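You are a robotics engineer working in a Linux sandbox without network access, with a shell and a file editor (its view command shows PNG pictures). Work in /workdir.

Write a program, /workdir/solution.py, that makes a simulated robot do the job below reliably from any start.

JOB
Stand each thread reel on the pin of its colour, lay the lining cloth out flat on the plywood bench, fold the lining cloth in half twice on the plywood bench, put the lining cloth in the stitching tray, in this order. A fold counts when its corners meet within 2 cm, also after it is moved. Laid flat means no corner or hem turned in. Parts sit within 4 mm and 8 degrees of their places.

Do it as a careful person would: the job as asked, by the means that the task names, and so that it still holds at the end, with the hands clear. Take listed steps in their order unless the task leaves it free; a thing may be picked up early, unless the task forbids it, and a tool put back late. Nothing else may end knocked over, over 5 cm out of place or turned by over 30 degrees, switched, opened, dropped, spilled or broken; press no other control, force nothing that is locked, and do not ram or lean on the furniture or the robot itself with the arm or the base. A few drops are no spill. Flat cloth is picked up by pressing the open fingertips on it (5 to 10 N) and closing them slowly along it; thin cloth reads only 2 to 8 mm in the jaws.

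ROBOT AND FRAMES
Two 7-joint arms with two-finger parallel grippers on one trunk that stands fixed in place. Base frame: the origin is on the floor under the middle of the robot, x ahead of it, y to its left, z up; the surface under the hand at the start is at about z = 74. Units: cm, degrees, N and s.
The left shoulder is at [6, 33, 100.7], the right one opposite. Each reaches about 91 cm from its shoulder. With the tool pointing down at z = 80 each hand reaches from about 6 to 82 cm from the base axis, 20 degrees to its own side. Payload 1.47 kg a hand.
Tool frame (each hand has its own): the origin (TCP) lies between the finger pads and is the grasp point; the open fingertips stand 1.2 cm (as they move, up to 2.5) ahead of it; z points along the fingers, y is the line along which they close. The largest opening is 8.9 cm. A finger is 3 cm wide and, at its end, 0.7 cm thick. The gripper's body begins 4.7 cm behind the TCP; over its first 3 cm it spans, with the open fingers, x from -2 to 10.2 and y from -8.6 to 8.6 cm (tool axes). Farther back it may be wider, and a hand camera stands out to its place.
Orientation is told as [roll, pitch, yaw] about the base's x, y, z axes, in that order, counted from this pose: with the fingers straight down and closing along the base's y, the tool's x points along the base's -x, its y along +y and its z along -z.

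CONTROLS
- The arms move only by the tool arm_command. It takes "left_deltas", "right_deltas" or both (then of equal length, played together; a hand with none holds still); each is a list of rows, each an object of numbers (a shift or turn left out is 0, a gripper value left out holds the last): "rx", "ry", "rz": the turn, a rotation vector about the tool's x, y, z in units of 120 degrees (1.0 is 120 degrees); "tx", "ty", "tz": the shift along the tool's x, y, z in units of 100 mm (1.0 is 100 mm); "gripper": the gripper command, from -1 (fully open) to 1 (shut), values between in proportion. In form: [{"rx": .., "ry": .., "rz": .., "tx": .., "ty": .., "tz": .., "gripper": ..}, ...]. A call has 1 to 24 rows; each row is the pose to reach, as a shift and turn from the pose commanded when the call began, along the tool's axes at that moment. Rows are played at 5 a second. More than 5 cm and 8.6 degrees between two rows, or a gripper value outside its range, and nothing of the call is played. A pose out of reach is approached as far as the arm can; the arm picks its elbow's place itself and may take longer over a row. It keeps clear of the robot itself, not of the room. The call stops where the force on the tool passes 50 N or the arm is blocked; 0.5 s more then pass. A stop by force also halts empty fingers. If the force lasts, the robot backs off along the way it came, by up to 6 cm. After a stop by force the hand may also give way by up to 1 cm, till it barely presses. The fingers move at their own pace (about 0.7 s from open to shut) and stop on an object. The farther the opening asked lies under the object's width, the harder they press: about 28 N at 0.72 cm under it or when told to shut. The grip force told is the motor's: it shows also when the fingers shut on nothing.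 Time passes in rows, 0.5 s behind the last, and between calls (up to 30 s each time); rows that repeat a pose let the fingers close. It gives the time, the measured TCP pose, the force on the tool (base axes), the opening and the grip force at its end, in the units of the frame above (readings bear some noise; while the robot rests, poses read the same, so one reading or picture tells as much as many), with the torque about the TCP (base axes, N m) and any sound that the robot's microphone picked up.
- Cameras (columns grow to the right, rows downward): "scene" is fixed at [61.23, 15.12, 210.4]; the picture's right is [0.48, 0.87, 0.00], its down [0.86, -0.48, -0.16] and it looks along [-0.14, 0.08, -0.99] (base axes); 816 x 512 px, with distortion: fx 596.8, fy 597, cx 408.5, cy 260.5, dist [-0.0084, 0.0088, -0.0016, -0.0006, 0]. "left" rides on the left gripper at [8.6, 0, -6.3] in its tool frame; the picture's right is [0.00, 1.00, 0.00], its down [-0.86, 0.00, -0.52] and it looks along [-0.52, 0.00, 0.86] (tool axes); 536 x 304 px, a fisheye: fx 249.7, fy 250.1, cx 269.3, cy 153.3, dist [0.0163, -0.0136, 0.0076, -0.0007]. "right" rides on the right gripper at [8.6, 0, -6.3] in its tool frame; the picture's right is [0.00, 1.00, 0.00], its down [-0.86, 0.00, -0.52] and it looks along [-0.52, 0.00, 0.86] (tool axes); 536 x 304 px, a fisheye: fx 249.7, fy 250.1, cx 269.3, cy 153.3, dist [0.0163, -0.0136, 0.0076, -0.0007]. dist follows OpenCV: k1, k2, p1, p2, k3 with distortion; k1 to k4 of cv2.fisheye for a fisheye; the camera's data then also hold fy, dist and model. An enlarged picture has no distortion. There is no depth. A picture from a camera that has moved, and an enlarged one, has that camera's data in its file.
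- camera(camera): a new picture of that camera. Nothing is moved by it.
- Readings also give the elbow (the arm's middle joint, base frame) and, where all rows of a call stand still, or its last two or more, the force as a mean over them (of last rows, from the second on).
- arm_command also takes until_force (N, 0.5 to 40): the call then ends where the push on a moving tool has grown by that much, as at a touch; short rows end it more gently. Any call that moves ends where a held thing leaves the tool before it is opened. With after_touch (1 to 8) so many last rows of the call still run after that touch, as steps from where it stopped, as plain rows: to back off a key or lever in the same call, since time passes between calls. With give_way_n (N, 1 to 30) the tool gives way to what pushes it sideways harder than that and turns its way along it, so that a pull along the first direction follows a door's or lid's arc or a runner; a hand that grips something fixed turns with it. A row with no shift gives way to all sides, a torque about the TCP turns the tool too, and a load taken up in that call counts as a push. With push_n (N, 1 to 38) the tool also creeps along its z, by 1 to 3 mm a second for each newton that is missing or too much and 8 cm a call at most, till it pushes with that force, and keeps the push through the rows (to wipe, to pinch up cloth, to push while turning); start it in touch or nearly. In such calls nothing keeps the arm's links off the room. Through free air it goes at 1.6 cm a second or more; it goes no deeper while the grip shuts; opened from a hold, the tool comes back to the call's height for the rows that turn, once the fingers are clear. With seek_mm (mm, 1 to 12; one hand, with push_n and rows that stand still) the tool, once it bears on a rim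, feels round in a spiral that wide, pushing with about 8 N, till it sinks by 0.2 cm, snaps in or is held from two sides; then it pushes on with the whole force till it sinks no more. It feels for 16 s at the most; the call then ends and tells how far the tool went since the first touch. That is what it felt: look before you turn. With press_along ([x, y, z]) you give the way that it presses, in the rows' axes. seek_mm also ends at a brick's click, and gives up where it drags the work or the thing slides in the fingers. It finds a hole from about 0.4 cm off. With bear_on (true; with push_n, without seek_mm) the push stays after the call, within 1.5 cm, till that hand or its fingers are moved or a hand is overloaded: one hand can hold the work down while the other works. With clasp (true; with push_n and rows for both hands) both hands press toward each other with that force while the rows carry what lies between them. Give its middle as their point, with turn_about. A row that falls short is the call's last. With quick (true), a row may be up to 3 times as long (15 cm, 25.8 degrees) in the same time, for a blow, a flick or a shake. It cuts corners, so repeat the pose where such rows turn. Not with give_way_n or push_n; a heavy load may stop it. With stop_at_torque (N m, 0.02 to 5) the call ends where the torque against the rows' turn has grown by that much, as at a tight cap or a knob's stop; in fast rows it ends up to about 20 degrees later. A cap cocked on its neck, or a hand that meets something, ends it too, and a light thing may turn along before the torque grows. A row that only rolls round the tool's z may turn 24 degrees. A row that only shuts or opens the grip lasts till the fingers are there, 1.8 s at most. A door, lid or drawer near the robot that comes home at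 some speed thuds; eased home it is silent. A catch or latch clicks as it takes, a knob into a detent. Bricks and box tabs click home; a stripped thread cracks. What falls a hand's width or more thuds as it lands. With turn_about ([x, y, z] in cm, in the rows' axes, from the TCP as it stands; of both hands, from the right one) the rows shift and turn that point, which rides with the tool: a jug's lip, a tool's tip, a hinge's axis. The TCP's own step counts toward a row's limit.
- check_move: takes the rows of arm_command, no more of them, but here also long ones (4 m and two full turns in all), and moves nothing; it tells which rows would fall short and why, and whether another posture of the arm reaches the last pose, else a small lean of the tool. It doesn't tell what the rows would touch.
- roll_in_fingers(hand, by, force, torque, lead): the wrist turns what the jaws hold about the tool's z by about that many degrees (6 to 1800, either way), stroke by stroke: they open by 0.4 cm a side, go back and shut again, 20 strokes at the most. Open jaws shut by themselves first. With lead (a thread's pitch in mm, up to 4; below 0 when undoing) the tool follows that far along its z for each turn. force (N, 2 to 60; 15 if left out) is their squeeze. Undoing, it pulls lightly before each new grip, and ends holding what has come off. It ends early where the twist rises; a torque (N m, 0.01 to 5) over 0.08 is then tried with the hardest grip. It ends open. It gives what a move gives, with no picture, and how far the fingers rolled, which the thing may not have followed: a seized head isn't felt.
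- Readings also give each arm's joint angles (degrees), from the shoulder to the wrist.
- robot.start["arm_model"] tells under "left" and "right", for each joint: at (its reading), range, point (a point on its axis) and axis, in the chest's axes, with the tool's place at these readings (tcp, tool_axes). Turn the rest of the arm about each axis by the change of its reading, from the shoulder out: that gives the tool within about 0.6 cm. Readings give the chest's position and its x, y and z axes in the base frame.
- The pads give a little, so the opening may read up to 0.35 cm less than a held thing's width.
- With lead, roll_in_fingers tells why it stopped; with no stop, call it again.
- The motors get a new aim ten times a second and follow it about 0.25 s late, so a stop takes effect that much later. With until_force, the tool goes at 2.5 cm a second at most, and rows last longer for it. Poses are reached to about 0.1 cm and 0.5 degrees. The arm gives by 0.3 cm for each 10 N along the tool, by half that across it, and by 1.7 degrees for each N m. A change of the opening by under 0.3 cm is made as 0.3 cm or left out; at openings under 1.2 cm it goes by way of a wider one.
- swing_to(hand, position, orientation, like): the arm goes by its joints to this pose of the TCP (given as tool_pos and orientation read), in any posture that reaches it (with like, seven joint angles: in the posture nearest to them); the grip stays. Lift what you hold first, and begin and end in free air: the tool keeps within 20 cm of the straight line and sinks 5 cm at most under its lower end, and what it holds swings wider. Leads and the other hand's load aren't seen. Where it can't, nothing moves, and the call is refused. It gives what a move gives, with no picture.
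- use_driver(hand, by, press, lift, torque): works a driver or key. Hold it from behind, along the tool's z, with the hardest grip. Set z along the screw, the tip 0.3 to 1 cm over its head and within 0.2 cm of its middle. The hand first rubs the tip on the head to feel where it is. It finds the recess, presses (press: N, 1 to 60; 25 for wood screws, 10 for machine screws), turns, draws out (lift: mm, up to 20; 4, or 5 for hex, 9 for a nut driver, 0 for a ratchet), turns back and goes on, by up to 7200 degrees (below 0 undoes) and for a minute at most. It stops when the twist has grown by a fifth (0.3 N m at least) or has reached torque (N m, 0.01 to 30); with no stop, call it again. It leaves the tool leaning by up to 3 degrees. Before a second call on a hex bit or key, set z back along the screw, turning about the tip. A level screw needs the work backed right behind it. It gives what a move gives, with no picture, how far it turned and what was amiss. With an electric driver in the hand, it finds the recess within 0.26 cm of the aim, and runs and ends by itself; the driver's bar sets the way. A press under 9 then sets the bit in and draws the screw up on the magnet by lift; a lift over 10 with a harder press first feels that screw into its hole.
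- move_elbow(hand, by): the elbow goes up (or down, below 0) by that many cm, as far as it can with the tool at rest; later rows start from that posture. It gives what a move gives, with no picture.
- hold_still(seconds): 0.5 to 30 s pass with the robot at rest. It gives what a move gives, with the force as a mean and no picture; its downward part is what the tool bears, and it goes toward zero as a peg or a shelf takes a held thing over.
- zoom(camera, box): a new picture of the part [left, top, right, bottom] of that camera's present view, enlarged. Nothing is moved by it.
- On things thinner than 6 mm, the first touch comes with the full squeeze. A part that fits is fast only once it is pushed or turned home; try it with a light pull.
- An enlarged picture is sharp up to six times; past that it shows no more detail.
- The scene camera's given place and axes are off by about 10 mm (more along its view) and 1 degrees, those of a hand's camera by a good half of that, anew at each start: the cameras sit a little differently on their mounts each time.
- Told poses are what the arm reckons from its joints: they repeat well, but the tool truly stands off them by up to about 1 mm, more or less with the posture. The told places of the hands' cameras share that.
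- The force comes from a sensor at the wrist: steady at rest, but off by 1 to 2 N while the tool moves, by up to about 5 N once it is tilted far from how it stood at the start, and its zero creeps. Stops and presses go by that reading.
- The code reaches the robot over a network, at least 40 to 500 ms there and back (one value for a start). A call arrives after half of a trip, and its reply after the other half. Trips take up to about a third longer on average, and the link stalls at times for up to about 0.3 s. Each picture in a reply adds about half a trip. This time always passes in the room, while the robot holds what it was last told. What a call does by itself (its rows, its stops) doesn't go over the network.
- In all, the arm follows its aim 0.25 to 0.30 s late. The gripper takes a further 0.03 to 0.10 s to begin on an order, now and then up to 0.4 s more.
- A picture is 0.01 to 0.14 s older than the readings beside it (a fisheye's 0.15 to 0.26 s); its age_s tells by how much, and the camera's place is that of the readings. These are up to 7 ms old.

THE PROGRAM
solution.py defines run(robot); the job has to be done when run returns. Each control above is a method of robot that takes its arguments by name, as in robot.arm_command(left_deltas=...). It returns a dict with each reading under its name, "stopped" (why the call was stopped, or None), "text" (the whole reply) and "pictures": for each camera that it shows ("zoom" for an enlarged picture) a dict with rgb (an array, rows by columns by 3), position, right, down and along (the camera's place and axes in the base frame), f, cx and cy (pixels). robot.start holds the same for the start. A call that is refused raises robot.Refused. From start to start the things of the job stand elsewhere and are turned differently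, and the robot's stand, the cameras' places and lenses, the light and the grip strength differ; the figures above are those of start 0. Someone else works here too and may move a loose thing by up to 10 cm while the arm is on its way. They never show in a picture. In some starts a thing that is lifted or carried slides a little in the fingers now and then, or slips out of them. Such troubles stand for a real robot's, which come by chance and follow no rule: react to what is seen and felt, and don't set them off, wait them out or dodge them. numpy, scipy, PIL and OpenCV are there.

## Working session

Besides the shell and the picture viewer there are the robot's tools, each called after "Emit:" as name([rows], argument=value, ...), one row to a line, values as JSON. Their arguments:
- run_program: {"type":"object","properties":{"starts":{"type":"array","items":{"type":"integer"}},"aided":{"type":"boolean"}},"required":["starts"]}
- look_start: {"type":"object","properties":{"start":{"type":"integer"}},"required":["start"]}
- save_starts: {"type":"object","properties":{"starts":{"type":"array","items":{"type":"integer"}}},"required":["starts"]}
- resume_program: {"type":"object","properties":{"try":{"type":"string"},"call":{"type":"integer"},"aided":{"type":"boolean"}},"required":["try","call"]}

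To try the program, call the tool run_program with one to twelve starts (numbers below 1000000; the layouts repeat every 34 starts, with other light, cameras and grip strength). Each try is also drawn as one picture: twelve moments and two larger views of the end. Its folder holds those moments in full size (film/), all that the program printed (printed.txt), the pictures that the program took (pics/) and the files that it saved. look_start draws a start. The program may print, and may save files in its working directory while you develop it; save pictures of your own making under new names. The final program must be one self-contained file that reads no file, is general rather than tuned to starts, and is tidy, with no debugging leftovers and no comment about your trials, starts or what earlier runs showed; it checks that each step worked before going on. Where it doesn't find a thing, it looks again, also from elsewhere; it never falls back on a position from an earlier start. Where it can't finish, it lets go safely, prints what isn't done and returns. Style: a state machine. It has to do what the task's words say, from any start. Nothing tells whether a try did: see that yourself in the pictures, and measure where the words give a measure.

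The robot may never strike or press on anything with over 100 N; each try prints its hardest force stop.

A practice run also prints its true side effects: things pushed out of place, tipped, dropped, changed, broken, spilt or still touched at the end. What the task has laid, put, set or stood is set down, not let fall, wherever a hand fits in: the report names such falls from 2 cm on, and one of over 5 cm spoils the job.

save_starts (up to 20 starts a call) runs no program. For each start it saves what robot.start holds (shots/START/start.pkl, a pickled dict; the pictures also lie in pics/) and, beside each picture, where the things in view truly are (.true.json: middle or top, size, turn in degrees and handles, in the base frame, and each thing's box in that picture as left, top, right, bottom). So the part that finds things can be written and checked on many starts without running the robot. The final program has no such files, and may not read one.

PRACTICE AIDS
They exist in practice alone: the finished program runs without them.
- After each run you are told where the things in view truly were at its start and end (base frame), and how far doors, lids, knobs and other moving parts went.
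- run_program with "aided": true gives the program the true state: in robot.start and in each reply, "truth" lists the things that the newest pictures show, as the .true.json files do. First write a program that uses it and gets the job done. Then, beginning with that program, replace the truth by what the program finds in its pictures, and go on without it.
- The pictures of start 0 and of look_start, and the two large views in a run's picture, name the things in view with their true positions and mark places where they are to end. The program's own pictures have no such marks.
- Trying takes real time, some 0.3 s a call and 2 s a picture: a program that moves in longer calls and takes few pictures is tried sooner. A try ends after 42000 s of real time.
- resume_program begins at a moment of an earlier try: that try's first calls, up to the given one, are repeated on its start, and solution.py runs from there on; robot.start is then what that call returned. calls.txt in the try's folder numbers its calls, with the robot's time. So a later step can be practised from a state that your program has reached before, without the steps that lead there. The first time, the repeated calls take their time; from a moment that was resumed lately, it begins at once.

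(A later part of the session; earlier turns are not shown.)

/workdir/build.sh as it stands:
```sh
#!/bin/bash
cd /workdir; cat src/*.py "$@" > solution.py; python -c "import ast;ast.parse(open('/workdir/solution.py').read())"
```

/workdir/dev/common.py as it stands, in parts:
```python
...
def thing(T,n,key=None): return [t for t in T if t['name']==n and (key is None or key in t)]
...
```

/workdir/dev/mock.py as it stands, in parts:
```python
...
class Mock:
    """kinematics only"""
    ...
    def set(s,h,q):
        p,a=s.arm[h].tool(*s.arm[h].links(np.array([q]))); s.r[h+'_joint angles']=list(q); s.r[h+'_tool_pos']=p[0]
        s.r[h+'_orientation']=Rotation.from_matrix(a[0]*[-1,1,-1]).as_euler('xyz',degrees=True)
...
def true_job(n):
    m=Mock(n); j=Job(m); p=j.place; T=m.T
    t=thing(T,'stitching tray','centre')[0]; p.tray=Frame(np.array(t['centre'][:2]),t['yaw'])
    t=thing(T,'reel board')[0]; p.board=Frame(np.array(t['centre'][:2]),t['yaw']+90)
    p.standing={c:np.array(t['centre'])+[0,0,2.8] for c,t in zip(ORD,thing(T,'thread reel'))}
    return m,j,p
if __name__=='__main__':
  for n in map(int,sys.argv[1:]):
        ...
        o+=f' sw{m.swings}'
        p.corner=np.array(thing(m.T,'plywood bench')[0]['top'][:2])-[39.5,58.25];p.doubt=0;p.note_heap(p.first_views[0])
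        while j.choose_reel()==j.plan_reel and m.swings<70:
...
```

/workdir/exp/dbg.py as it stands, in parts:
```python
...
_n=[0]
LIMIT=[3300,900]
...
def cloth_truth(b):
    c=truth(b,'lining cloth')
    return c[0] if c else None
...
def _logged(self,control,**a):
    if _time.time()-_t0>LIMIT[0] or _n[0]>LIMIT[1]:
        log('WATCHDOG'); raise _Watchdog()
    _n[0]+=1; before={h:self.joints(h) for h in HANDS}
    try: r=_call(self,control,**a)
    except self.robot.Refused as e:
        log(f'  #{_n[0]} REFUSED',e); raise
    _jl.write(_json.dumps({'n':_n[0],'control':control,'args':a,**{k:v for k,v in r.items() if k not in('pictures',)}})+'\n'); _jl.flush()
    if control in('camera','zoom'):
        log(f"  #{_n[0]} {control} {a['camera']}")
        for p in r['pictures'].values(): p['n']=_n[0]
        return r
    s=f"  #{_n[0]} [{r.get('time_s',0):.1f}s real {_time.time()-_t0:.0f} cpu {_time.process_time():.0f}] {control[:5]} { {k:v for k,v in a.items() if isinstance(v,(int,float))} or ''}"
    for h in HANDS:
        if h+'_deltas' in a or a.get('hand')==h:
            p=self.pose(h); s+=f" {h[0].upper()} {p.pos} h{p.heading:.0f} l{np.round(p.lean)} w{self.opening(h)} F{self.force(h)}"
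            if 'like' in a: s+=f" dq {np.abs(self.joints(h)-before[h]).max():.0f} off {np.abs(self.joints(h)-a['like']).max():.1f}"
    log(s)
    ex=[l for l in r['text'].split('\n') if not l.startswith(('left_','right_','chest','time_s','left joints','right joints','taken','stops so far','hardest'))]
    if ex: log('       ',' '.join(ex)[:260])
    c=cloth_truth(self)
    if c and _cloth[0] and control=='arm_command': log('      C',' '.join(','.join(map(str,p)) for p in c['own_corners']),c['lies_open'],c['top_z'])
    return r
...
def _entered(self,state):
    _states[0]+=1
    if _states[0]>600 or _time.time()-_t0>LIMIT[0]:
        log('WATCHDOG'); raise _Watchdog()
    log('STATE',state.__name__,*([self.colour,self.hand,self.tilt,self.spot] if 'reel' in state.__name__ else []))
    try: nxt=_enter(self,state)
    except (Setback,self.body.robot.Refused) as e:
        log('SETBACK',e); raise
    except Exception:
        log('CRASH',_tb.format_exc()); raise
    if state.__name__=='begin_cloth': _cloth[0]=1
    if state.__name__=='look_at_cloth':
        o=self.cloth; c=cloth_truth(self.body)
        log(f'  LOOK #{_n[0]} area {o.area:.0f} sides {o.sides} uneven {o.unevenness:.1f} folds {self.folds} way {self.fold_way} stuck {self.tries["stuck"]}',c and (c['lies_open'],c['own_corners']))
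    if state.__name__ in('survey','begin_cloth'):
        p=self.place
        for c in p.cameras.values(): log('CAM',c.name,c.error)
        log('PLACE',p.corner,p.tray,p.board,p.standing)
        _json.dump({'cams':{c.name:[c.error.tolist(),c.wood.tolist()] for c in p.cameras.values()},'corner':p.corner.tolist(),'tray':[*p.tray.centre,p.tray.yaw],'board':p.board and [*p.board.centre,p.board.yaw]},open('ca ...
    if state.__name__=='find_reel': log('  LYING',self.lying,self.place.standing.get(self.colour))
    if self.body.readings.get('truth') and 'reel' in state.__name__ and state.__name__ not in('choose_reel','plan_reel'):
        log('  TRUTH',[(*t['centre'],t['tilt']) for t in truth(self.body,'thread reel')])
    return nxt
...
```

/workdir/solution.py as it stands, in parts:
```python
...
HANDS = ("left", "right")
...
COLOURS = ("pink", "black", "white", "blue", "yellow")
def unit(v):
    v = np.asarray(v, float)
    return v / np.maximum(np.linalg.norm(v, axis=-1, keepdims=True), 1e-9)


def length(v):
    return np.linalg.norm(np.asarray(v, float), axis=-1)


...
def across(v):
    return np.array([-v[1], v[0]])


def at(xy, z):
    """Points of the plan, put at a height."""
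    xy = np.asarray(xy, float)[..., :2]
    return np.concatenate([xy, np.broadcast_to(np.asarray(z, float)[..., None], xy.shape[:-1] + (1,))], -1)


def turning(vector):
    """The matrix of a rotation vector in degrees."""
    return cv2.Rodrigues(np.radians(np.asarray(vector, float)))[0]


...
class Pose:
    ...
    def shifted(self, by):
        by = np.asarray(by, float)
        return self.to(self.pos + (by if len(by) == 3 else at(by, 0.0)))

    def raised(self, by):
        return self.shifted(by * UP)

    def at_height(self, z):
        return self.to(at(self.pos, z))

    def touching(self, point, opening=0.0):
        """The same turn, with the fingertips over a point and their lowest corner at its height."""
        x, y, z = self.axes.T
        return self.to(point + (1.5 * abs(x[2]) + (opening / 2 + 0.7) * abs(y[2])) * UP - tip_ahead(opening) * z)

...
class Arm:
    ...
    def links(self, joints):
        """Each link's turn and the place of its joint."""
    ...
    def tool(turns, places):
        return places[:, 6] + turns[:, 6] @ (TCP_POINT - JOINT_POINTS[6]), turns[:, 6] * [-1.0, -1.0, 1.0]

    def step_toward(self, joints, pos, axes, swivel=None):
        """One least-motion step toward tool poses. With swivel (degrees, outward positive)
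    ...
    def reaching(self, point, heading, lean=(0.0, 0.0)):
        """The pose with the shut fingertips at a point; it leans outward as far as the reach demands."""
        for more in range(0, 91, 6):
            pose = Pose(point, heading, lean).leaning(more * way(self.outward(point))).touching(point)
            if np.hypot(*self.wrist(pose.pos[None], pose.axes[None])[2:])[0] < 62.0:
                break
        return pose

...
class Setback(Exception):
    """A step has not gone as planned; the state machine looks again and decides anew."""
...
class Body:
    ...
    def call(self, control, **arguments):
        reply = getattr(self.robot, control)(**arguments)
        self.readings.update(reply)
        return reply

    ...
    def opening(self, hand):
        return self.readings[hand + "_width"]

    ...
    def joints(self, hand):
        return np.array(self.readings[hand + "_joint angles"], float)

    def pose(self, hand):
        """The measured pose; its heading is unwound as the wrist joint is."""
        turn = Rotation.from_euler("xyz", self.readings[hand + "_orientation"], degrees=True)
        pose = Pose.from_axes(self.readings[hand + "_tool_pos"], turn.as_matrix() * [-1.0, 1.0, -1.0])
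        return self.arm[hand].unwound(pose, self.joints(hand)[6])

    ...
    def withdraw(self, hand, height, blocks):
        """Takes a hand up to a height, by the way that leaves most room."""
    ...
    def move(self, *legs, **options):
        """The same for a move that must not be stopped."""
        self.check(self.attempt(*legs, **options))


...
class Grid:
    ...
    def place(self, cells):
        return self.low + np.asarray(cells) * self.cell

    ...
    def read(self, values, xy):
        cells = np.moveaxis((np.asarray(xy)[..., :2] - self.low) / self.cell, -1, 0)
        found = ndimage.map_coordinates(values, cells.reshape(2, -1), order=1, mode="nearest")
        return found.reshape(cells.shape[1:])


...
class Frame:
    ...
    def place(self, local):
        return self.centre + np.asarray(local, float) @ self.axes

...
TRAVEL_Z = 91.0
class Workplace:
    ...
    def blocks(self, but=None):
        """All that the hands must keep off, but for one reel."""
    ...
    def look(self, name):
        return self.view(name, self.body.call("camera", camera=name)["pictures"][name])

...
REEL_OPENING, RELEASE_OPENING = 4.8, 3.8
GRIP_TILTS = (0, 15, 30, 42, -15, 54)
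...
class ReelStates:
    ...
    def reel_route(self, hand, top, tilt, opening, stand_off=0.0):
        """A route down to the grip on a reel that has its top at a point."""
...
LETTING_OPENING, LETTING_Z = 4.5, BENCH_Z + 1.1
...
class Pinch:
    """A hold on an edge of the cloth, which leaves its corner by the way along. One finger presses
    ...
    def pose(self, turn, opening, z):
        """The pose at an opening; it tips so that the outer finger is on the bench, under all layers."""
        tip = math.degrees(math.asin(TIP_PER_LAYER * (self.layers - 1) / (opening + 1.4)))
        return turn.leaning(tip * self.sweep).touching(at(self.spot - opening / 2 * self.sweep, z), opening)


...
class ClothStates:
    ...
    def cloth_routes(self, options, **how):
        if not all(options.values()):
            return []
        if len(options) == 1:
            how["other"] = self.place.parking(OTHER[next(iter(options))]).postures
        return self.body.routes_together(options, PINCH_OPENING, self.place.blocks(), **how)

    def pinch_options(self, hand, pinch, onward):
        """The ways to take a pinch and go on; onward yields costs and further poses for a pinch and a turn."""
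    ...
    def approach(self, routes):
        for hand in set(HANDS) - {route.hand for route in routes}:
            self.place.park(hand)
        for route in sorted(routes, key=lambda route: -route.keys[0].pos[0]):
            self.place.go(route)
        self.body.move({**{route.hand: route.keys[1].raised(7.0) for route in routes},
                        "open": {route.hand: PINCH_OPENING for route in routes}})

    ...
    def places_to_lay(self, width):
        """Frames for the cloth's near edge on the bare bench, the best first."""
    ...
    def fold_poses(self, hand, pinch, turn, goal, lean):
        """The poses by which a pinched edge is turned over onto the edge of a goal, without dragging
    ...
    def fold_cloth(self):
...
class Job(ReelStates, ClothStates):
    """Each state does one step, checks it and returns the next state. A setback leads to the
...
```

View /workdir/tmp/a.png

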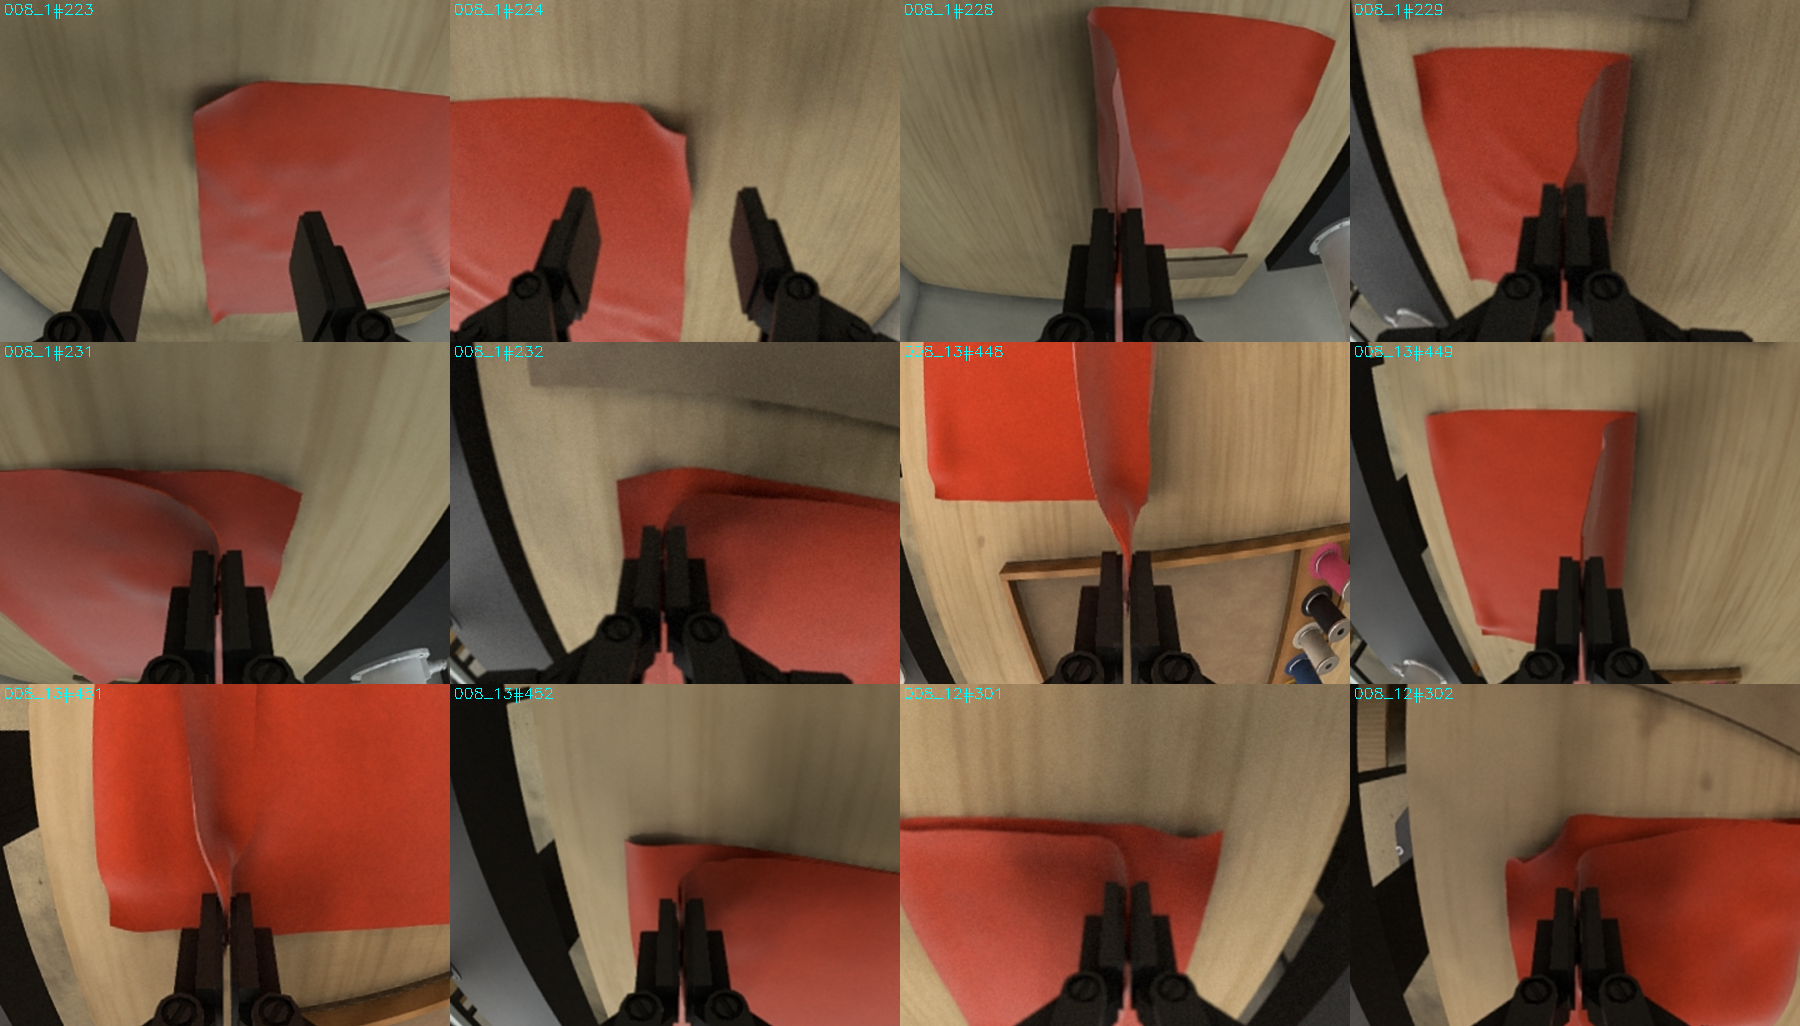

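```bash
cd /workdir; cat > exp/quick.py <<'EOF'

# practice only: stand the loose reels aside instead of pinning them
def _choose(self):
    p=self.place
    for c in COLOURS:
        if self.tries[c]<8 and (c not in p.standing or p.standing[c][1]<p.board.centre[1]-5):
            self.colour=c; self.tries[c]+=1
            if c not in p.standing: return self.find_reel
            for tilt in GRIP_TILTS:
                if not self.reel_route('left',p.standing[c],tilt,REEL_OPENING): continue
                for x in (52,58,46,64,40):
                    s=at([x,p.board.centre[1]+10],79.6)
                    if min(length(s[:2]-t[:2]) for t in p.standing.values())>5 and self.reel_route('left',s,tilt,REEL_OPENING):
                        self.hand,self.tilt,self.spot='left',tilt,s; return self.take_reel
            return self.choose_reel
    return self.begin_cloth
_choose.__name__='choose_reel'
Job.choose_reel=_choose
EOF
cat > exp/x2.py <<'EOF'

LIMIT[:]=[3000,1500]
_rng=np.random.default_rng()
_tr=open('trials.jsonl','w')
def CT(self): return np.array(cloth_truth(self.body)['own_corners'])
def turn_over(self,ia,ib,ga,gb,P):
    global PINCH_OPENING,LETTING_OPENING
    b=self.body; C=CT(self); rec={'P':P,'before':C[[ia,ib]].tolist()}
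    PINCH_OPENING=P['depth']+1.5; LETTING_OPENING=P['open']
    def letting_go(hand,spot,heading,lean,ahead,z=0):
        z=74+P['z']
        down=b.arm[hand].reaching(at(spot,z),heading,lean)
        opened=down.touching(at(spot+P['anchor']*LETTING_OPENING/2*ahead,z),LETTING_OPENING)
        st=opened.shifted((P['stroke']*(P['depth']-.3+(1-P['anchor'])*LETTING_OPENING/2))*ahead)
        return [down,opened,st,st.at_height(TRAVEL_Z)]
    self.letting_go=letting_go
    try:
        options={}
        for hand,i,j,g,g2 in(('left',ia,ib,ga,gb),('right',ib,ia,gb,ga)):
            al=unit(C[j,:2]-C[i,:2]); inw=across(al)*np.sign(across(al)@(g-C[i,:2]))
            c=C[i,:2]-inw*min(1.5,max(0,C[i,2]-74.2)**2/4)
            pinch=Pinch(c,al,inw,1,P['inset'],P['depth'])
            al2=unit(g2-g); goal=Pinch(g,al2,-across(al2)*np.sign(across(al2)@inw),1,P['inset'],P['depth'])
            o=self.pinch_options(hand,pinch,lambda *grip:[(5*abs(l-P['lean']),self.fold_poses(hand,*grip,goal,l),goal,l) for l in(0,18,35,-18)])
            options[hand]=[x for x in o if not x[2][0].skew]
        routes=self.cloth_routes(options)
        if not routes: raise Setback('no route')
        if any(np.abs(b.joints(r.hand)-r.postures[0]).max()>40 for r in routes):
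            for h in HANDS:
                if b.pose(h).pos[2]<90: b.move({h:b.pose(h).at_height(91)})
            self.approach(routes)
        else: b.move({**{r.hand:r.keys[1].raised(4) for r in routes},'open':dict.fromkeys(HANDS,PINCH_OPENING)})
        self.pinch({r.hand:r.note[:2] for r in routes})
        R={r.hand:r for r in routes}
        rec.update(w=[b.opening(h) for h in HANDS],held=(CT(self)[[ia,ib]]-[b.pose(h).tips for h in HANDS]).tolist())
        if len(self.holding)<2:
            b.move({'open':dict.fromkeys(HANDS,4.),'wait':.4},{h:b.pose(h).raised(3) for h in HANDS}); self.holding=[]
            return None
        def sl(h,k): return R[h].keys[k].shifted(P['slack']*R[h].note[0].along)
        b.move(*[{h:sl(h,k) for h in HANDS} for k in(2,3,4)],{**{h:R[h].keys[5] for h in HANDS},'speed':5.},speed=16.)
        rec.update(w2=[b.opening(h) for h in HANDS],down=(CT(self)[[ia,ib]]-[b.pose(h).tips for h in HANDS]).tolist(),
            lean=[float(np.array(b.pose(h).lean)@R[h].note[2].inward) for h in HANDS])
        self.holding=[]
        b.move({**{h:R[h].keys[6] for h in HANDS},'open':dict.fromkeys(HANDS,LETTING_OPENING),'speed':4.,'wait':.2},
               {**{h:R[h].keys[7] for h in HANDS},'speed':6.},{h:R[h].keys[7].raised(4) for h in HANDS})
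        C=CT(self); E=[]
        for h,i in zip(HANDS,(ia,ib)):
            g=R[h].note[2]; d=C[i,:2]-g.corner; E.append([-d@g.inward,d@g.along,C[i,2]-74.1])
        rec['err']=E
        return np.array(E)
    finally:
        del self.letting_go; PINCH_OPENING,LETTING_OPENING=5.5,4.5
        rec['n']=_n[0]; _tr.write(_json.dumps(rec)+'\n'); _tr.flush()
def draw():
    c=lambda *a:float(_rng.choice(a))
    return dict(depth=c(1.8,2.4,3.,4.),inset=c(1.3,2.),lean=c(0,35),stroke=c(0,1,1),z=c(.35,.8),slack=c(0,1.),open=c(2.,4.),anchor=c(1,-1))
def _fold(self):
    b=self.body; b.call('hold_still',seconds=.5); self.place.look('scene')
    C=CT(self)[:,:2]; o=np.argsort(C[:,0]); near=sorted(o[:2],key=lambda i:-C[i,1]); far=sorted(o[2:],key=lambda i:-C[i,1])
    W=37.0 if length(C[near[0]]-C[near[1]])<39.5 else 42.9
    u=unit(C[far].mean(0)-C[near].mean(0)); v=across(u)*W/2; m0=C[near].mean(0)+2*u; L=length(C[far].mean(0)-m0)
    g=m0+(52-L)*u
    for _ in range(3):
        if turn_over(self,*far,g+v,g-v,draw()) is not None: break
    out=True; miss=0
    while miss<3:
        g=m0+u*35*out
        E=turn_over(self,*near,g+v,g-v,draw())
        if E is None: miss+=1; continue
        out=not out; miss=0
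        if length(E[:,:2]).max()>4.5: break
    for h in HANDS: b.withdraw(h,TRAVEL_Z,self.place.blocks())
    return self.look_at_cloth
_fold.__name__='fold_cloth'
Job.fold_cloth=_fold
Job.folds_seen=lambda self: 0 if self.cloth.area>1480 and self.cloth.unevenness<2.2 else None
EOF
./build.sh exp/dbg.py exp/quick.py exp/x2.py
cd dev; cat > dry.py <<'EOF'
"""runs solution.py's fold state on a kinematic mock with a fake flat cloth"""
from mock import *
import mock
os.makedirs('/workdir/tmp/dry',exist_ok=True); os.chdir('/workdir/tmp/dry')
G={'__name__':'__main__'}; exec(compile(open('/workdir/solution.py').read(),'solution.py','exec'),G)
class M(Mock):
    def reply(s): return {**s.r,'text':'','pictures':{}}
    def swing_to(s,**a): Mock.swing_to(s,**a); s.fix(); return s.reply()
    def fix(s):
        for k,v in s.r.items():
            if isinstance(v,np.ndarray): s.r[k]=v.tolist()
    def hold_still(s,seconds): return s.reply()
    def camera(s,camera): return {**s.reply(),'pictures':s.start['pictures']}
    def arm_command(s,**a):
        for h in HANDS:
            q=np.array([s.r[h+'_joint angles']],float); arm=s.arm[h]; p,A=arm.tool(*arm.links(q))
            for r in a.get(h+'_deltas',[]):
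                for _ in range(6): q,_m=arm.step_toward(q,p+A@(10*np.array([r['tx'],r['ty'],r['tz']])),A@turning(120*np.array([r['rx'],r['ry'],r['rz']])))
                if 'gripper' in r: s.r[h+'_width']=max(s.held,(1-r['gripper'])*4.45)
            s.set(h,q[0])
        s.fix(); return s.reply()
def dry_job(n,held=.2):
    m=M(n); m.held=held; j=G['Job'](m); p=j.place; _,_,q=true_job(n)
    p.tray,p.board,p.seated=q.tray,q.board,set(COLOURS); p.corner=np.array(thing(m.T,'plywood bench')[0]['top'][:2])-[39.5,58.25];p.doubt=0
    f=j.places_to_lay(37.1)[0]; C=at(f.place([[0,18.5],[0,-18.5],[43,-18.5],[43,18.5]]),74.1)
    m.r['truth']=[dict(name='lining cloth',own_corners=C.tolist(),lies_open=1,top_z=74.3)]
    return m,j,p,C
if __name__=='__main__':
    m,j,p,C=dry_job(1); print(j.fold_cloth()); print(open('trials.jsonl').read()[:900])
EOF
python dry.py
```

```text
<bound method ClothStates.look_at_cloth of <__main__.Job object at 0x7f858fe0fa10>>
{"P": {"depth": 2.4, "inset": 2.0, "lean": 0.0, "stroke": 0.0, "z": 0.8, "slack": 1.0, "open": 2.0, "anchor": -1.0}, "before": [[71.0, 32.95, 74.1], [71.0, -4.049999999999997, 74.1]], "w": [0.2, 0.2], "held": [[2.4000000000000057, 2.0000000000000036, -1.90000000000002], [2.4000000000000057, -2.000000000000009, -2.262882843399538]], "w2": [0.2, 0.2], "down": [[27.850000000000016, 1.9999999999999964, -0.7000000000000028], [27.85000000000001, -1.9999999999999987, -1.0628828433995068]], "lean": [0.0, 2.4093192825040323e-15], "err": [[-30.0, 0.0, 0.0], [-30.0, 0.0, 0.0]], "n": 9}
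{"P": {"depth": 2.4, "inset": 1.3, "lean": 35.0, "stroke": 0.0, "z": 0.35, "slack": 1.0, "open": 4.0, "anchor": -1.0}, "before": [[28.0, 32.95, 74.1], [28.0, -4.049999999999997, 74.1]], "w": [0.2, 0.2], "held": [[-2.3999999999999986, 1.3000000000000043, -2.6042073441788745], [-2.3999999999999986, -1.3000000000000007,
```

```bash
cd /workdir; grep -A14 '#179 ' runs/008_start1/log.txt | cut -c1-300
```

```text
  #179 [315.4s real 997 cpu 27] arm_c  L [29.47 14.68 83.45] h90 l[ -0. -14.] w5.48 F[-0.4  0.   0.2] R [37.35 -2.05 83.17] h-80 l[ 0. -0.] w5.48 F[0.6 0.3 0.3]
      C 47.6,14.5,75.9 52.7,5.0,77.3 40.4,-3.3,74.1 28.0,16.1,74.1 0.26 82.1
  #180 [317.4s real 1012 cpu 27] arm_c  L [29.44 14.59 76.6 ] h90 l[  1. -14.] w5.48 F[-0.3  0.5  3.7] R [37.42 -2.03 76.33] h-80 l[0. 0.] w5.48 F[-0.3 -0.2  2.7]
      C 47.6,14.5,75.9 52.3,5.0,77.7 41.1,-2.4,74.0 28.0,16.1,74.1 0.26 82.0
  #181 [320.1s real 1048 cpu 27] arm_c  L [31.33 14.69 76.9 ] h90 l[ -1. -14.] w0.55 F[-1.5  0.1  5. ] R [35.57 -2.3  76.63] h-79 l[0. 0.] w0.44 F[0.2 0.3 1. ]
        stopped in row 11 (left hand): the force on the tool passed its limit at 73 N (the readings are from after the stop); the commanded pose is now the measured one
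      C 47.6,14.5,75.9 52.3,5.0,77.7 36.8,-3.2,74.0 31.0,16.1,74.0 0.26 81.1
SETBACK stopped in row 11 (left hand): the force on the tool passed its limit at 73 N (the readings are from after the stop); the commanded pose is now the measured one
STATE recover_cloth
  #182 [321.4s real 1064 cpu 27] arm_c {'until_force': 8} L [31.3  14.72 77.93] h90 l[ -1. -14.] w0.52 F[-0.3  0.1 -0.2] R [35.57 -2.31 78.  ] h-79 l[0. 0.] w0.41 F[0.3 0.2 0.1]
      C 47.6,14.5,75.9 52.4,5.0,77.7 37.6,-3.4,74.1 30.9,15.8,74.4 0.26 81.1
  #183 [323.0s real 1079 cpu 27] arm_c  L [31.3  14.72 77.92] h90 l[ -1. -14.] w5.48 F[-0.3  0.1  0. ] R [35.57 -2.31 77.99] h-79 l[0. 0.] w5.51 F[0.2 0.1 0.1]
      C 47.6,14.5,75.9 52.2,4.9,77.9 38.3,-3.5,74.6 28.9,16.6,74.1 0.27 81.0
  #184 [325.2s real 1095 cpu 27] arm_c  L [31.28 14.76 90.96] h90 l[ -1. -14.] w5.48 F[-0.1 -0.2  0. ]
      C 47.6,14.5,75.9 52.2,4.9,77.9 38.3,-3.5,74.6 28.9,16.6,74.1 0.27 81.0
```

Emit:
run_program(starts=[1,3,4,5,6,8,10,13,16,17,20,22], aided=true)

```text
start 1: the program ran to its end; ended at 529 s after 223 calls; force stops 0; side effects: lining is still touched; picture: runs/010_start1/film.png
truly, at the start (base frame, cm): stitching tray middle [49.8, -31.4, 76.7], turned 142.0 degrees; thread reel middle [60.0, 44.4, 76.8], turned 102.0 degrees; thread reel middle [37.0, 21.7, 76.8], turned 14.0 degrees; thread reel middle [39.5, 40.7, 77.7], turned -90.0 degrees; thread reel middle [45.7, 40.7, 77.7], turned -90.0 degrees; thread reel middle [28.6, 26.9, 76.8], turned -53.0 degrees; lining cloth middle [42.3, 7.8, 76.5], its own corners [[47.6, 14.5, 75.9], [52.7, 5.0, 77.3], [40.4, -3.3, 74.1], [28.0, 16.1, 74.1]], 26% lying open; plywood bench top [59.5, 0.7, 74.0], turned -90.0 degrees; stitching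 tray top [51.9, -28.6, 74.5], turned 142.0 degrees; reel board middle [39.5, 40.7, 74.4], turned -90.0 degrees
truly, at the end (base frame, cm): stitching tray middle [49.7, -31.4, 76.7], turned 142.0 degrees; thread reel middle [60.0, 44.4, 76.8], turned 102.0 degrees; thread reel middle [58.0, 51.0, 76.8], turned 97.0 degrees; thread reel middle [39.5, 40.8, 77.7], turned -90.0 degrees; thread reel middle [45.7, 40.8, 77.7], turned -90.0 degrees; thread reel middle [50.0, 47.0, 76.8], turned 56.0 degrees; lining cloth middle [52.4, 15.3, 75.3], its own corners [[39.6, -5.6, 80.0], [68.3, -5.5, 75.3], [71.4, 35.5, 74.1], [39.9, 33.3, 81.5]], 84% lying open; plywood bench top [59.5, 0.7, 74.0], turned -90.0 degrees; stitching tray top [51.8, -28.6, 74.5], turned 142.0 degrees; reel board middle [39.5, 40.8, 74.4], turned -90.0 degrees
WATCHDOG

start 3: the program ran to its end; ended at 521 s after 222 calls; force stops 0; side effects: lining is still touched; picture: runs/010_start3/film.png
truly, at the start (base frame, cm): stitching tray middle [56.2, -29.0, 76.7], turned 22.0 degrees; thread reel middle [29.5, 23.7, 76.8], turned 135.0 degrees; thread reel middle [64.6, 22.4, 76.8], turned -96.0 degrees; thread reel middle [39.1, 39.3, 77.7], turned -90.0 degrees; thread reel middle [45.3, 39.3, 77.7], turned -90.0 degrees; thread reel middle [36.3, 47.6, 76.8], turned -124.0 degrees; lining cloth middle [44.7, 10.7, 76.1], its own corners [[48.8, 16.4, 74.1], [55.4, 6.2, 74.1], [41.4, 0.8, 74.4], [31.6, 22.2, 74.1]], 30% lying open; plywood bench top [59.5, 0.7, 74.0], turned -90.0 degrees; stitching tray top [57.5, -32.2, 74.5], turned 22.0 degrees; reel board middle [39.1, 39.3, 74.4], turned -90.0 degrees
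truly, at the end (base frame, cm): stitching tray middle [56.2, -29.0, 76.7], turned 22.0 degrees; thread reel middle [58.2, 49.1, 76.8], turned 39.0 degrees; thread reel middle [52.1, 49.0, 76.8], turned -67.0 degrees; thread reel middle [39.1, 39.3, 77.7], turned -90.0 degrees; thread reel middle [45.3, 39.3, 77.7], turned -90.0 degrees; thread reel middle [36.3, 47.6, 76.8], turned -124.0 degrees; lining cloth middle [43.5, 14.8, 74.2], its own corners [[44.8, 33.1, 74.8], [51.2, -3.1, 74.7], [29.6, -6.1, 74.1], [27.0, 29.0, 74.1]], 64% lying open; plywood bench top [59.5, 0.7, 74.0], turned -90.0 degrees; stitching tray top [57.5, -32.2, 74.5], turned 22.0 degrees; reel board middle [39.1, 39.3, 74.4], turned -90.0 degrees
WATCHDOG

start 4: the program ran to its end; ended at 316 s after 330 calls; force stops 0; side effects: none; picture: runs/010_start4/film.png
truly, at the start (base frame, cm): stitching tray middle [66.6, -16.8, 76.7], turned -94.0 degrees; thread reel middle [37.7, 42.6, 77.7], turned 61.0 degrees; thread reel middle [55.8, 32.0, 76.8], turned -131.0 degrees; thread reel middle [46.5, 45.0, 77.7], turned -87.0 degrees; thread reel middle [52.6, 45.4, 77.7], turned -87.0 degrees; thread reel middle [42.5, 25.7, 76.8], turned -59.0 degrees; lining cloth middle [50.4, 11.6, 76.1], its own corners [[56.4, 17.8, 74.1], [61.0, 7.3, 74.1], [47.2, 0.1, 74.1], [38.3, 22.3, 74.1]], 28% lying open; plywood bench top [64.5, 5.7, 74.0], turned -90.0 degrees; stitching tray top [63.1, -16.5, 74.5], turned -94.0 degrees; reel board middle [46.5, 45.0, 74.4], turned -87.0 degrees
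truly, at the end (base frame, cm): stitching tray middle [66.6, -16.8, 76.7], turned -94.0 degrees; thread reel middle [37.7, 42.6, 77.7], turned 61.0 degrees; thread reel middle [58.0, 55.0, 76.8], turned -105.0 degrees; thread reel middle [46.5, 45.0, 77.7], turned -87.0 degrees; thread reel middle [52.6, 45.4, 77.7], turned -87.0 degrees; thread reel middle [51.7, 54.9, 76.8], turned 5.0 degrees; lining cloth middle [52.4, 22.2, 74.1], its own corners [[72.2, 43.1, 74.1], [75.5, 6.3, 74.1], [33.0, 1.9, 74.6], [29.1, 38.3, 74.1]], 100% lying open; plywood bench top [64.5, 5.7, 74.0], turned -90.0 degrees; stitching tray top [63.1, -16.5, 74.5], turned -94.0 degrees; reel board middle [46.5, 45.0, 74.4], turned -87.0 degrees

start 5: the program ran to its end; ended at 549 s after 218 calls; force stops 0; side effects: lining is still touched; picture: runs/010_start5/film.png
truly, at the start (base frame, cm): stitching tray middle [68.5, -28.2, 76.7], turned 44.0 degrees; thread reel middle [35.5, 30.8, 76.8], turned 74.0 degrees; thread reel middle [36.1, 47.2, 76.8], turned -54.0 degrees; thread reel middle [39.4, 39.8, 77.7], turned -88.0 degrees; thread reel middle [45.6, 40.0, 77.7], turned -88.0 degrees; thread reel middle [61.4, 52.7, 76.8], turned -126.0 degrees; lining cloth middle [45.8, 9.6, 76.3], its own corners [[49.3, 15.0, 74.0], [56.6, 4.3, 74.1], [45.1, 0.0, 74.1], [36.5, 19.4, 74.1]], 27% lying open; plywood bench top [59.5, 0.7, 74.0], turned -90.0 degrees; stitching tray top [70.9, -30.7, 74.5], turned 44.0 degrees; reel board middle [39.4, 39.8, 74.4], turned -88.0 degrees
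truly, at the end (base frame, cm): stitching tray middle [68.5, -28.2, 76.7], turned 44.0 degrees; thread reel middle [45.9, 50.5, 76.8], turned 101.0 degrees; thread reel middle [36.1, 47.2, 76.8], turned -54.0 degrees; thread reel middle [39.4, 39.8, 77.7], turned -88.0 degrees; thread reel middle [45.6, 40.0, 77.7], turned -88.0 degrees; thread reel middle [61.4, 52.7, 76.8], turned -126.0 degrees; lining cloth middle [54.3, 17.6, 77.5], its own corners [[67.6, 37.7, 74.1], [72.3, 1.8, 74.1], [47.7, -2.6, 86.7], [46.6, 32.7, 84.1]], 62% lying open; plywood bench top [59.5, 0.7, 74.0], turned -90.0 degrees; stitching tray top [70.9, -30.7, 74.5], turned 44.0 degrees; reel board middle [39.4, 39.8, 74.4], turned -88.0 degrees
WATCHDOG

start 6: the program ran to its end; ended at 552 s after 222 calls; force stops 0; side effects: lining is still touched; picture: runs/010_start6/film.png
truly, at the start (base frame, cm): stitching tray middle [41.4, -35.4, 76.7], turned -172.0 degrees; thread reel middle [61.2, 23.2, 76.8], turned -102.0 degrees; thread reel middle [52.4, 27.7, 76.8], turned -162.0 degrees; thread reel middle [37.9, 41.6, 77.7], turned -85.0 degrees; thread reel middle [44.1, 42.1, 77.7], turned -85.0 degrees; thread reel middle [45.0, 23.8, 76.8], turned 101.0 degrees; lining cloth middle [40.9, 5.5, 76.2], its own corners [[45.0, 9.3, 74.0], [49.2, -7.5, 74.1], [37.7, -7.0, 74.1], [30.3, 13.6, 74.1]], 30% lying open; plywood bench top [59.5, 0.7, 74.0], turned -90.0 degrees; stitching tray top [40.9, -32.0, 74.5], turned -172.0 degrees; reel board middle [37.9, 41.6, 74.4], turned -85.0 degrees
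truly, at the end (base frame, cm): stitching tray middle [41.4, -35.4, 76.7], turned -172.0 degrees; thread reel middle [63.9, 51.1, 76.8], turned -76.0 degrees; thread reel middle [58.1, 51.1, 76.8], turned -137.0 degrees; thread reel middle [37.9, 41.6, 77.7], turned -85.0 degrees; thread reel middle [44.1, 42.1, 77.7], turned -85.0 degrees; thread reel middle [51.8, 51.1, 76.8], turned 134.0 degrees; lining cloth middle [54.2, 10.1, 116.0], its own corners [[54.0, 31.5, 121.9], [54.7, 29.9, 103.6], [56.1, -12.4, 105.9], [53.8, -9.3, 115.5]], 15% lying open; plywood bench top [59.5, 0.7, 74.0], turned -90.0 degrees; stitching tray top [40.9, -32.0, 74.5], turned -172.0 degrees
WATCHDOG

start 8: the program ran to its end; ended at 571 s after 393 calls; force stops 0; side effects: none; picture: runs/010_start8/film.png
truly, at the start (base frame, cm): stitching tray middle [59.8, -32.6, 76.7], turned -125.0 degrees; thread reel middle [41.4, 47.6, 76.8], turned -71.0 degrees; thread reel middle [68.2, 15.0, 76.8], turned 15.0 degrees; thread reel middle [42.5, 35.6, 77.7], turned -91.0 degrees; thread reel middle [48.7, 35.5, 77.7], turned -91.0 degrees; thread reel middle [40.8, 23.7, 76.8], turned -116.0 degrees; lining cloth middle [51.1, 9.0, 76.2], its own corners [[56.4, 12.8, 74.1], [58.7, 4.1, 77.6], [45.3, -1.8, 74.1], [41.4, 20.6, 74.1]], 25% lying open; plywood bench top [64.5, -4.3, 74.0], turned -90.0 degrees; stitching tray top [56.9, -30.6, 74.5], turned -125.0 degrees; reel board middle [42.5, 35.6, 74.4], turned -91.0 degrees
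truly, at the end (base frame, cm): stitching tray middle [59.7, -32.8, 76.7], turned -124.0 degrees; thread reel middle [41.4, 47.6, 76.8], turned -71.0 degrees; thread reel middle [64.1, 45.5, 76.8], turned 43.0 degrees; thread reel middle [42.5, 35.6, 77.7], turned -91.0 degrees; thread reel middle [48.7, 35.5, 77.7], turned -91.0 degrees; thread reel middle [58.0, 45.5, 76.8], turned -55.0 degrees; lining cloth middle [44.9, 9.5, 74.2], its own corners [[59.1, -14.4, 74.1], [25.8, -7.8, 74.1], [29.1, 31.8, 74.1], [65.5, 28.6, 74.1]], 92% lying open; plywood bench top [64.5, -4.3, 74.0], turned -90.0 degrees; stitching tray top [56.8, -30.8, 74.5], turned -124.0 degrees; reel board middle [42.5, 35.6, 74.4], turned -91.0 degrees

start 10: the program ran to its end; ended at 547 s after 227 calls; force stops 0; side effects: none; picture: runs/010_start10/film.png
truly, at the start (base frame, cm): stitching tray middle [53.4, -29.0, 76.7], turned -71.0 degrees; thread reel middle [32.6, 40.7, 77.7], turned -40.0 degrees; thread reel middle [65.8, 20.1, 76.8], turned 164.0 degrees; thread reel middle [40.7, 43.2, 77.7], turned -100.0 degrees; thread reel middle [46.8, 42.1, 77.7], turned -100.0 degrees; thread reel middle [50.6, 25.6, 76.8], turned -79.0 degrees; lining cloth middle [45.4, 6.7, 76.1], its own corners [[51.3, 12.8, 74.1], [56.0, 2.3, 74.1], [42.2, -4.9, 74.1], [33.3, 17.3, 74.1]], 28% lying open; plywood bench top [59.5, 0.7, 74.0], turned -90.0 degrees; stitching tray top [50.1, -30.1, 74.5], turned -71.0 degrees; reel board middle [40.7, 43.2, 74.4], turned -100.0 degrees
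truly, at the end (base frame, cm): stitching tray middle [53.4, -29.0, 76.7], turned -71.0 degrees; thread reel middle [32.6, 40.7, 77.7], turned -40.0 degrees; thread reel middle [58.3, 53.1, 76.8], turned -163.0 degrees; thread reel middle [40.7, 43.2, 77.7], turned -100.0 degrees; thread reel middle [46.8, 42.1, 77.7], turned -100.0 degrees; thread reel middle [52.1, 53.1, 76.8], turned -46.0 degrees; lining cloth middle [53.8, 15.4, 74.4], its own corners [[51.1, 33.8, 74.9], [51.7, -1.9, 74.4], [67.2, -1.7, 76.2], [60.2, 33.8, 74.2]], 39% lying open; plywood bench top [59.5, 0.7, 74.0], turned -90.0 degrees; stitching tray top [50.1, -30.1, 74.5], turned -71.0 degrees; reel board middle [40.7, 43.2, 74.4], turned -100.0 degrees
WATCHDOG

start 13: the program ran to its end; ended at 501 s after 210 calls; force stops 0; side effects: lining is still touched; picture: runs/010_start13/film.png
truly, at the start (base frame, cm): stitching tray middle [56.1, -23.8, 76.7], turned -84.0 degrees; thread reel middle [45.4, 55.4, 76.8], turned -98.0 degrees; thread reel middle [53.4, 29.1, 76.8], turned -127.0 degrees; thread reel middle [46.7, 44.2, 77.7], turned -91.0 degrees; thread reel middle [52.9, 44.1, 77.7], turned -91.0 degrees; thread reel middle [33.0, 28.0, 76.8], turned 43.0 degrees; lining cloth middle [50.4, 11.6, 76.1], its own corners [[56.4, 17.8, 74.1], [61.0, 7.3, 74.1], [47.2, 0.1, 74.1], [38.3, 22.3, 74.1]], 28% lying open; plywood bench top [64.5, 5.7, 74.0], turned -90.0 degrees; stitching tray top [52.7, -24.1, 74.5], turned -84.0 degrees; reel board middle [46.7, 44.2, 74.4], turned -91.0 degrees
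truly, at the end (base frame, cm): stitching tray middle [56.1, -23.8, 76.7], turned -84.0 degrees; thread reel middle [45.4, 55.4, 76.8], turned -98.0 degrees; thread reel middle [58.3, 54.1, 76.8], turned -96.0 degrees; thread reel middle [46.7, 44.2, 77.7], turned -91.0 degrees; thread reel middle [52.9, 44.1, 77.7], turned -91.0 degrees; thread reel middle [52.1, 54.0, 76.8], turned 80.0 degrees; lining cloth middle [44.7, 15.1, 74.5], its own corners [[61.3, -3.4, 75.8], [60.0, 29.1, 76.8], [34.5, 33.6, 74.2], [31.8, -2.5, 74.1]], 76% lying open; plywood bench top [64.5, 5.7, 74.0], turned -90.0 degrees; stitching tray top [52.7, -24.1, 74.5], turned -84.0 degrees; reel board middle [46.7, 44.2, 74.4], turned -91.0 degrees
WATCHDOG

start 16: the program ran to its end; ended at 581 s after 431 calls; force stops 0; side effects: none; picture: runs/010_start16/film.png
truly, at the start (base frame, cm): stitching tray middle [60.2, -31.7, 76.7], turned 52.0 degrees; thread reel middle [30.5, 18.9, 76.8], turned 131.0 degrees; thread reel middle [52.1, 28.1, 76.8], turned -127.0 degrees; thread reel middle [45.3, 37.1, 77.7], turned -93.0 degrees; thread reel middle [51.5, 36.8, 77.7], turned -93.0 degrees; thread reel middle [56.7, 16.7, 76.8], turned 38.0 degrees; lining cloth middle [45.2, 1.7, 76.5], its own corners [[49.3, 5.8, 74.1], [55.1, -4.2, 74.1], [38.0, -8.0, 74.1], [39.7, 13.0, 74.1]], 26% lying open; plywood bench top [64.5, -4.3, 74.0], turned -90.0 degrees; stitching tray top [63.0, -33.8, 74.5], turned 52.0 degrees; reel board middle [45.3, 37.1, 74.4], turned -93.0 degrees
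truly, at the end (base frame, cm): stitching tray middle [60.2, -31.7, 76.7], turned 52.0 degrees; thread reel middle [64.0, 47.5, 76.8], turned -110.0 degrees; thread reel middle [58.0, 47.5, 76.8], turned -110.0 degrees; thread reel middle [45.3, 37.2, 77.7], turned -93.0 degrees; thread reel middle [51.5, 36.9, 77.7], turned -93.0 degrees; thread reel middle [52.0, 47.5, 76.8], turned -136.0 degrees; lining cloth middle [46.3, 12.9, 74.2], its own corners [[61.2, 35.4, 74.1], [26.9, 33.2, 74.1], [28.9, -9.1, 74.5], [63.7, -6.1, 74.1]], 93% lying open; plywood bench top [64.5, -4.3, 74.0], turned -90.0 degrees; stitching tray top [63.0, -33.8, 74.5], turned 52.0 degrees; reel board middle [45.3, 37.2, 74.4], turned -93.0 degrees

start 17: the program ran to its end; ended at 548 s after 229 calls; force stops 1, the hardest at 50 N; side effects: lining is still touched; picture: runs/010_start17/film.png
truly, at the start (base frame, cm): stitching tray middle [50.4, -32.1, 76.7], turned -171.0 degrees; thread reel middle [57.1, 49.3, 76.8], turned -2.0 degrees; thread reel middle [31.7, 15.2, 76.8], turned -76.0 degrees; thread reel middle [44.5, 35.7, 77.7], turned -90.0 degrees; thread reel middle [50.7, 35.7, 77.7], turned -90.0 degrees; thread reel middle [42.0, 20.4, 76.8], turned -146.0 degrees; lining cloth middle [46.7, 6.9, 76.3], its own corners [[51.5, 10.1, 74.0], [54.6, 0.8, 76.6], [39.7, 0.0, 74.1], [43.7, 19.3, 76.5]], 25% lying open; plywood bench top [64.5, -4.3, 74.0], turned -90.0 degrees; stitching tray top [49.8, -28.6, 74.5], turned -171.0 degrees; reel board middle [44.5, 35.7, 74.4], turned -90.0 degrees
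truly, at the end (base frame, cm): stitching tray middle [50.4, -32.1, 76.7], turned -171.0 degrees; thread reel middle [57.1, 49.3, 76.8], turned -2.0 degrees; thread reel middle [52.0, 46.0, 76.8], turned 127.0 degrees; thread reel middle [44.5, 35.7, 77.7], turned -90.0 degrees; thread reel middle [50.7, 35.8, 77.7], turned -90.0 degrees; thread reel middle [64.0, 46.0, 76.8], turned 156.0 degrees; lining cloth middle [40.8, 10.8, 74.6], its own corners [[41.2, 29.3, 75.2], [39.4, -5.8, 74.1], [53.1, -8.2, 75.8], [51.5, 28.6, 76.2]], 56% lying open; plywood bench top [64.5, -4.3, 74.0], turned -90.0 degrees; reel board middle [44.5, 35.8, 74.4], turned -90.0 degrees
WATCHDOG

start 20: the program ran to its end; ended at 529 s after 197 calls; force stops 0; side effects: lining is still touched; picture: runs/010_start20/film.png
truly, at the start (base frame, cm): stitching tray middle [53.5, -31.5, 76.7], turned -107.0 degrees; thread reel middle [48.2, 25.4, 76.8], turned 66.0 degrees; thread reel middle [65.4, 40.9, 76.8], turned 28.0 degrees; thread reel middle [46.1, 39.0, 77.7], turned -103.0 degrees; thread reel middle [52.1, 37.6, 77.7], turned -103.0 degrees; thread reel middle [55.7, 26.3, 76.8], turned 60.0 degrees; lining cloth middle [50.4, 6.6, 76.1], its own corners [[56.4, 12.8, 74.1], [61.0, 2.3, 74.1], [47.2, -4.9, 74.1], [38.3, 17.3, 74.1]], 28% lying open; plywood bench top [64.5, 0.7, 74.0], turned -90.0 degrees; stitching tray top [50.1, -30.4, 74.5], turned -107.0 degrees; reel board middle [46.1, 39.0, 74.4], turned -103.0 degrees
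truly, at the end (base frame, cm): stitching tray middle [53.5, -31.5, 76.7], turned -107.0 degrees; thread reel middle [57.7, 49.4, 76.8], turned 92.0 degrees; thread reel middle [65.4, 40.9, 76.8], turned 28.0 degrees; thread reel middle [46.1, 39.0, 77.7], turned -103.0 degrees; thread reel middle [52.1, 37.6, 77.7], turned -103.0 degrees; thread reel middle [51.9, 49.4, 76.8], turned 38.0 degrees; lining cloth middle [47.7, 9.7, 75.4], its own corners [[63.6, 28.2, 74.4], [61.6, -8.2, 74.0], [46.8, -9.2, 74.1], [45.0, 26.1, 74.1]], 57% lying open; plywood bench top [64.5, 0.7, 74.0], turned -90.0 degrees; stitching tray top [50.1, -30.4, 74.5], turned -107.0 degrees; reel board middle [46.1, 39.0, 74.4], turned -103.0 degrees
WATCHDOG

start 22: the program ran to its end; ended at 512 s after 214 calls; force stops 0; side effects: none; picture: runs/010_start22/film.png
truly, at the start (base frame, cm): stitching tray middle [53.8, -37.4, 76.7], turned -69.0 degrees; thread reel middle [33.3, 44.3, 76.8], turned 19.0 degrees; thread reel middle [43.1, 45.4, 76.8], turned 151.0 degrees; thread reel middle [43.1, 33.2, 77.7], turned -85.0 degrees; thread reel middle [49.3, 33.7, 77.7], turned -85.0 degrees; thread reel middle [40.0, 23.2, 76.8], turned 30.0 degrees; lining cloth middle [48.4, 7.2, 76.6], its own corners [[52.5, 12.0, 74.1], [59.0, 1.9, 74.9], [43.2, -0.6, 74.1], [41.2, 17.0, 74.1]], 23% lying open; plywood bench top [64.5, -4.3, 74.0], turned -90.0 degrees; stitching tray top [50.5, -38.7, 74.5], turned -69.0 degrees; reel board middle [43.1, 33.2, 74.4], turned -85.0 degrees
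truly, at the end (base frame, cm): stitching tray middle [53.8, -37.4, 76.7], turned -69.0 degrees; thread reel middle [33.3, 44.3, 76.8], turned 19.0 degrees; thread reel middle [43.1, 45.4, 76.8], turned 151.0 degrees; thread reel middle [43.1, 33.2, 77.7], turned -85.0 degrees; thread reel middle [49.3, 33.7, 77.7], turned -85.0 degrees; thread reel middle [51.8, 42.9, 76.8], turned 59.0 degrees; lining cloth middle [49.7, 5.7, 74.1], its own corners [[71.7, -12.8, 74.2], [69.4, 23.1, 74.1], [28.3, 23.7, 75.6], [28.5, -12.6, 75.0]], 99% lying open; plywood bench top [64.5, -4.3, 74.0], turned -90.0 degrees; stitching tray top [50.5, -38.7, 74.5], turned -69.0 degrees; reel board middle [43.1, 33.2, 74.4], turned -85.0 degrees
WATCHDOG
```

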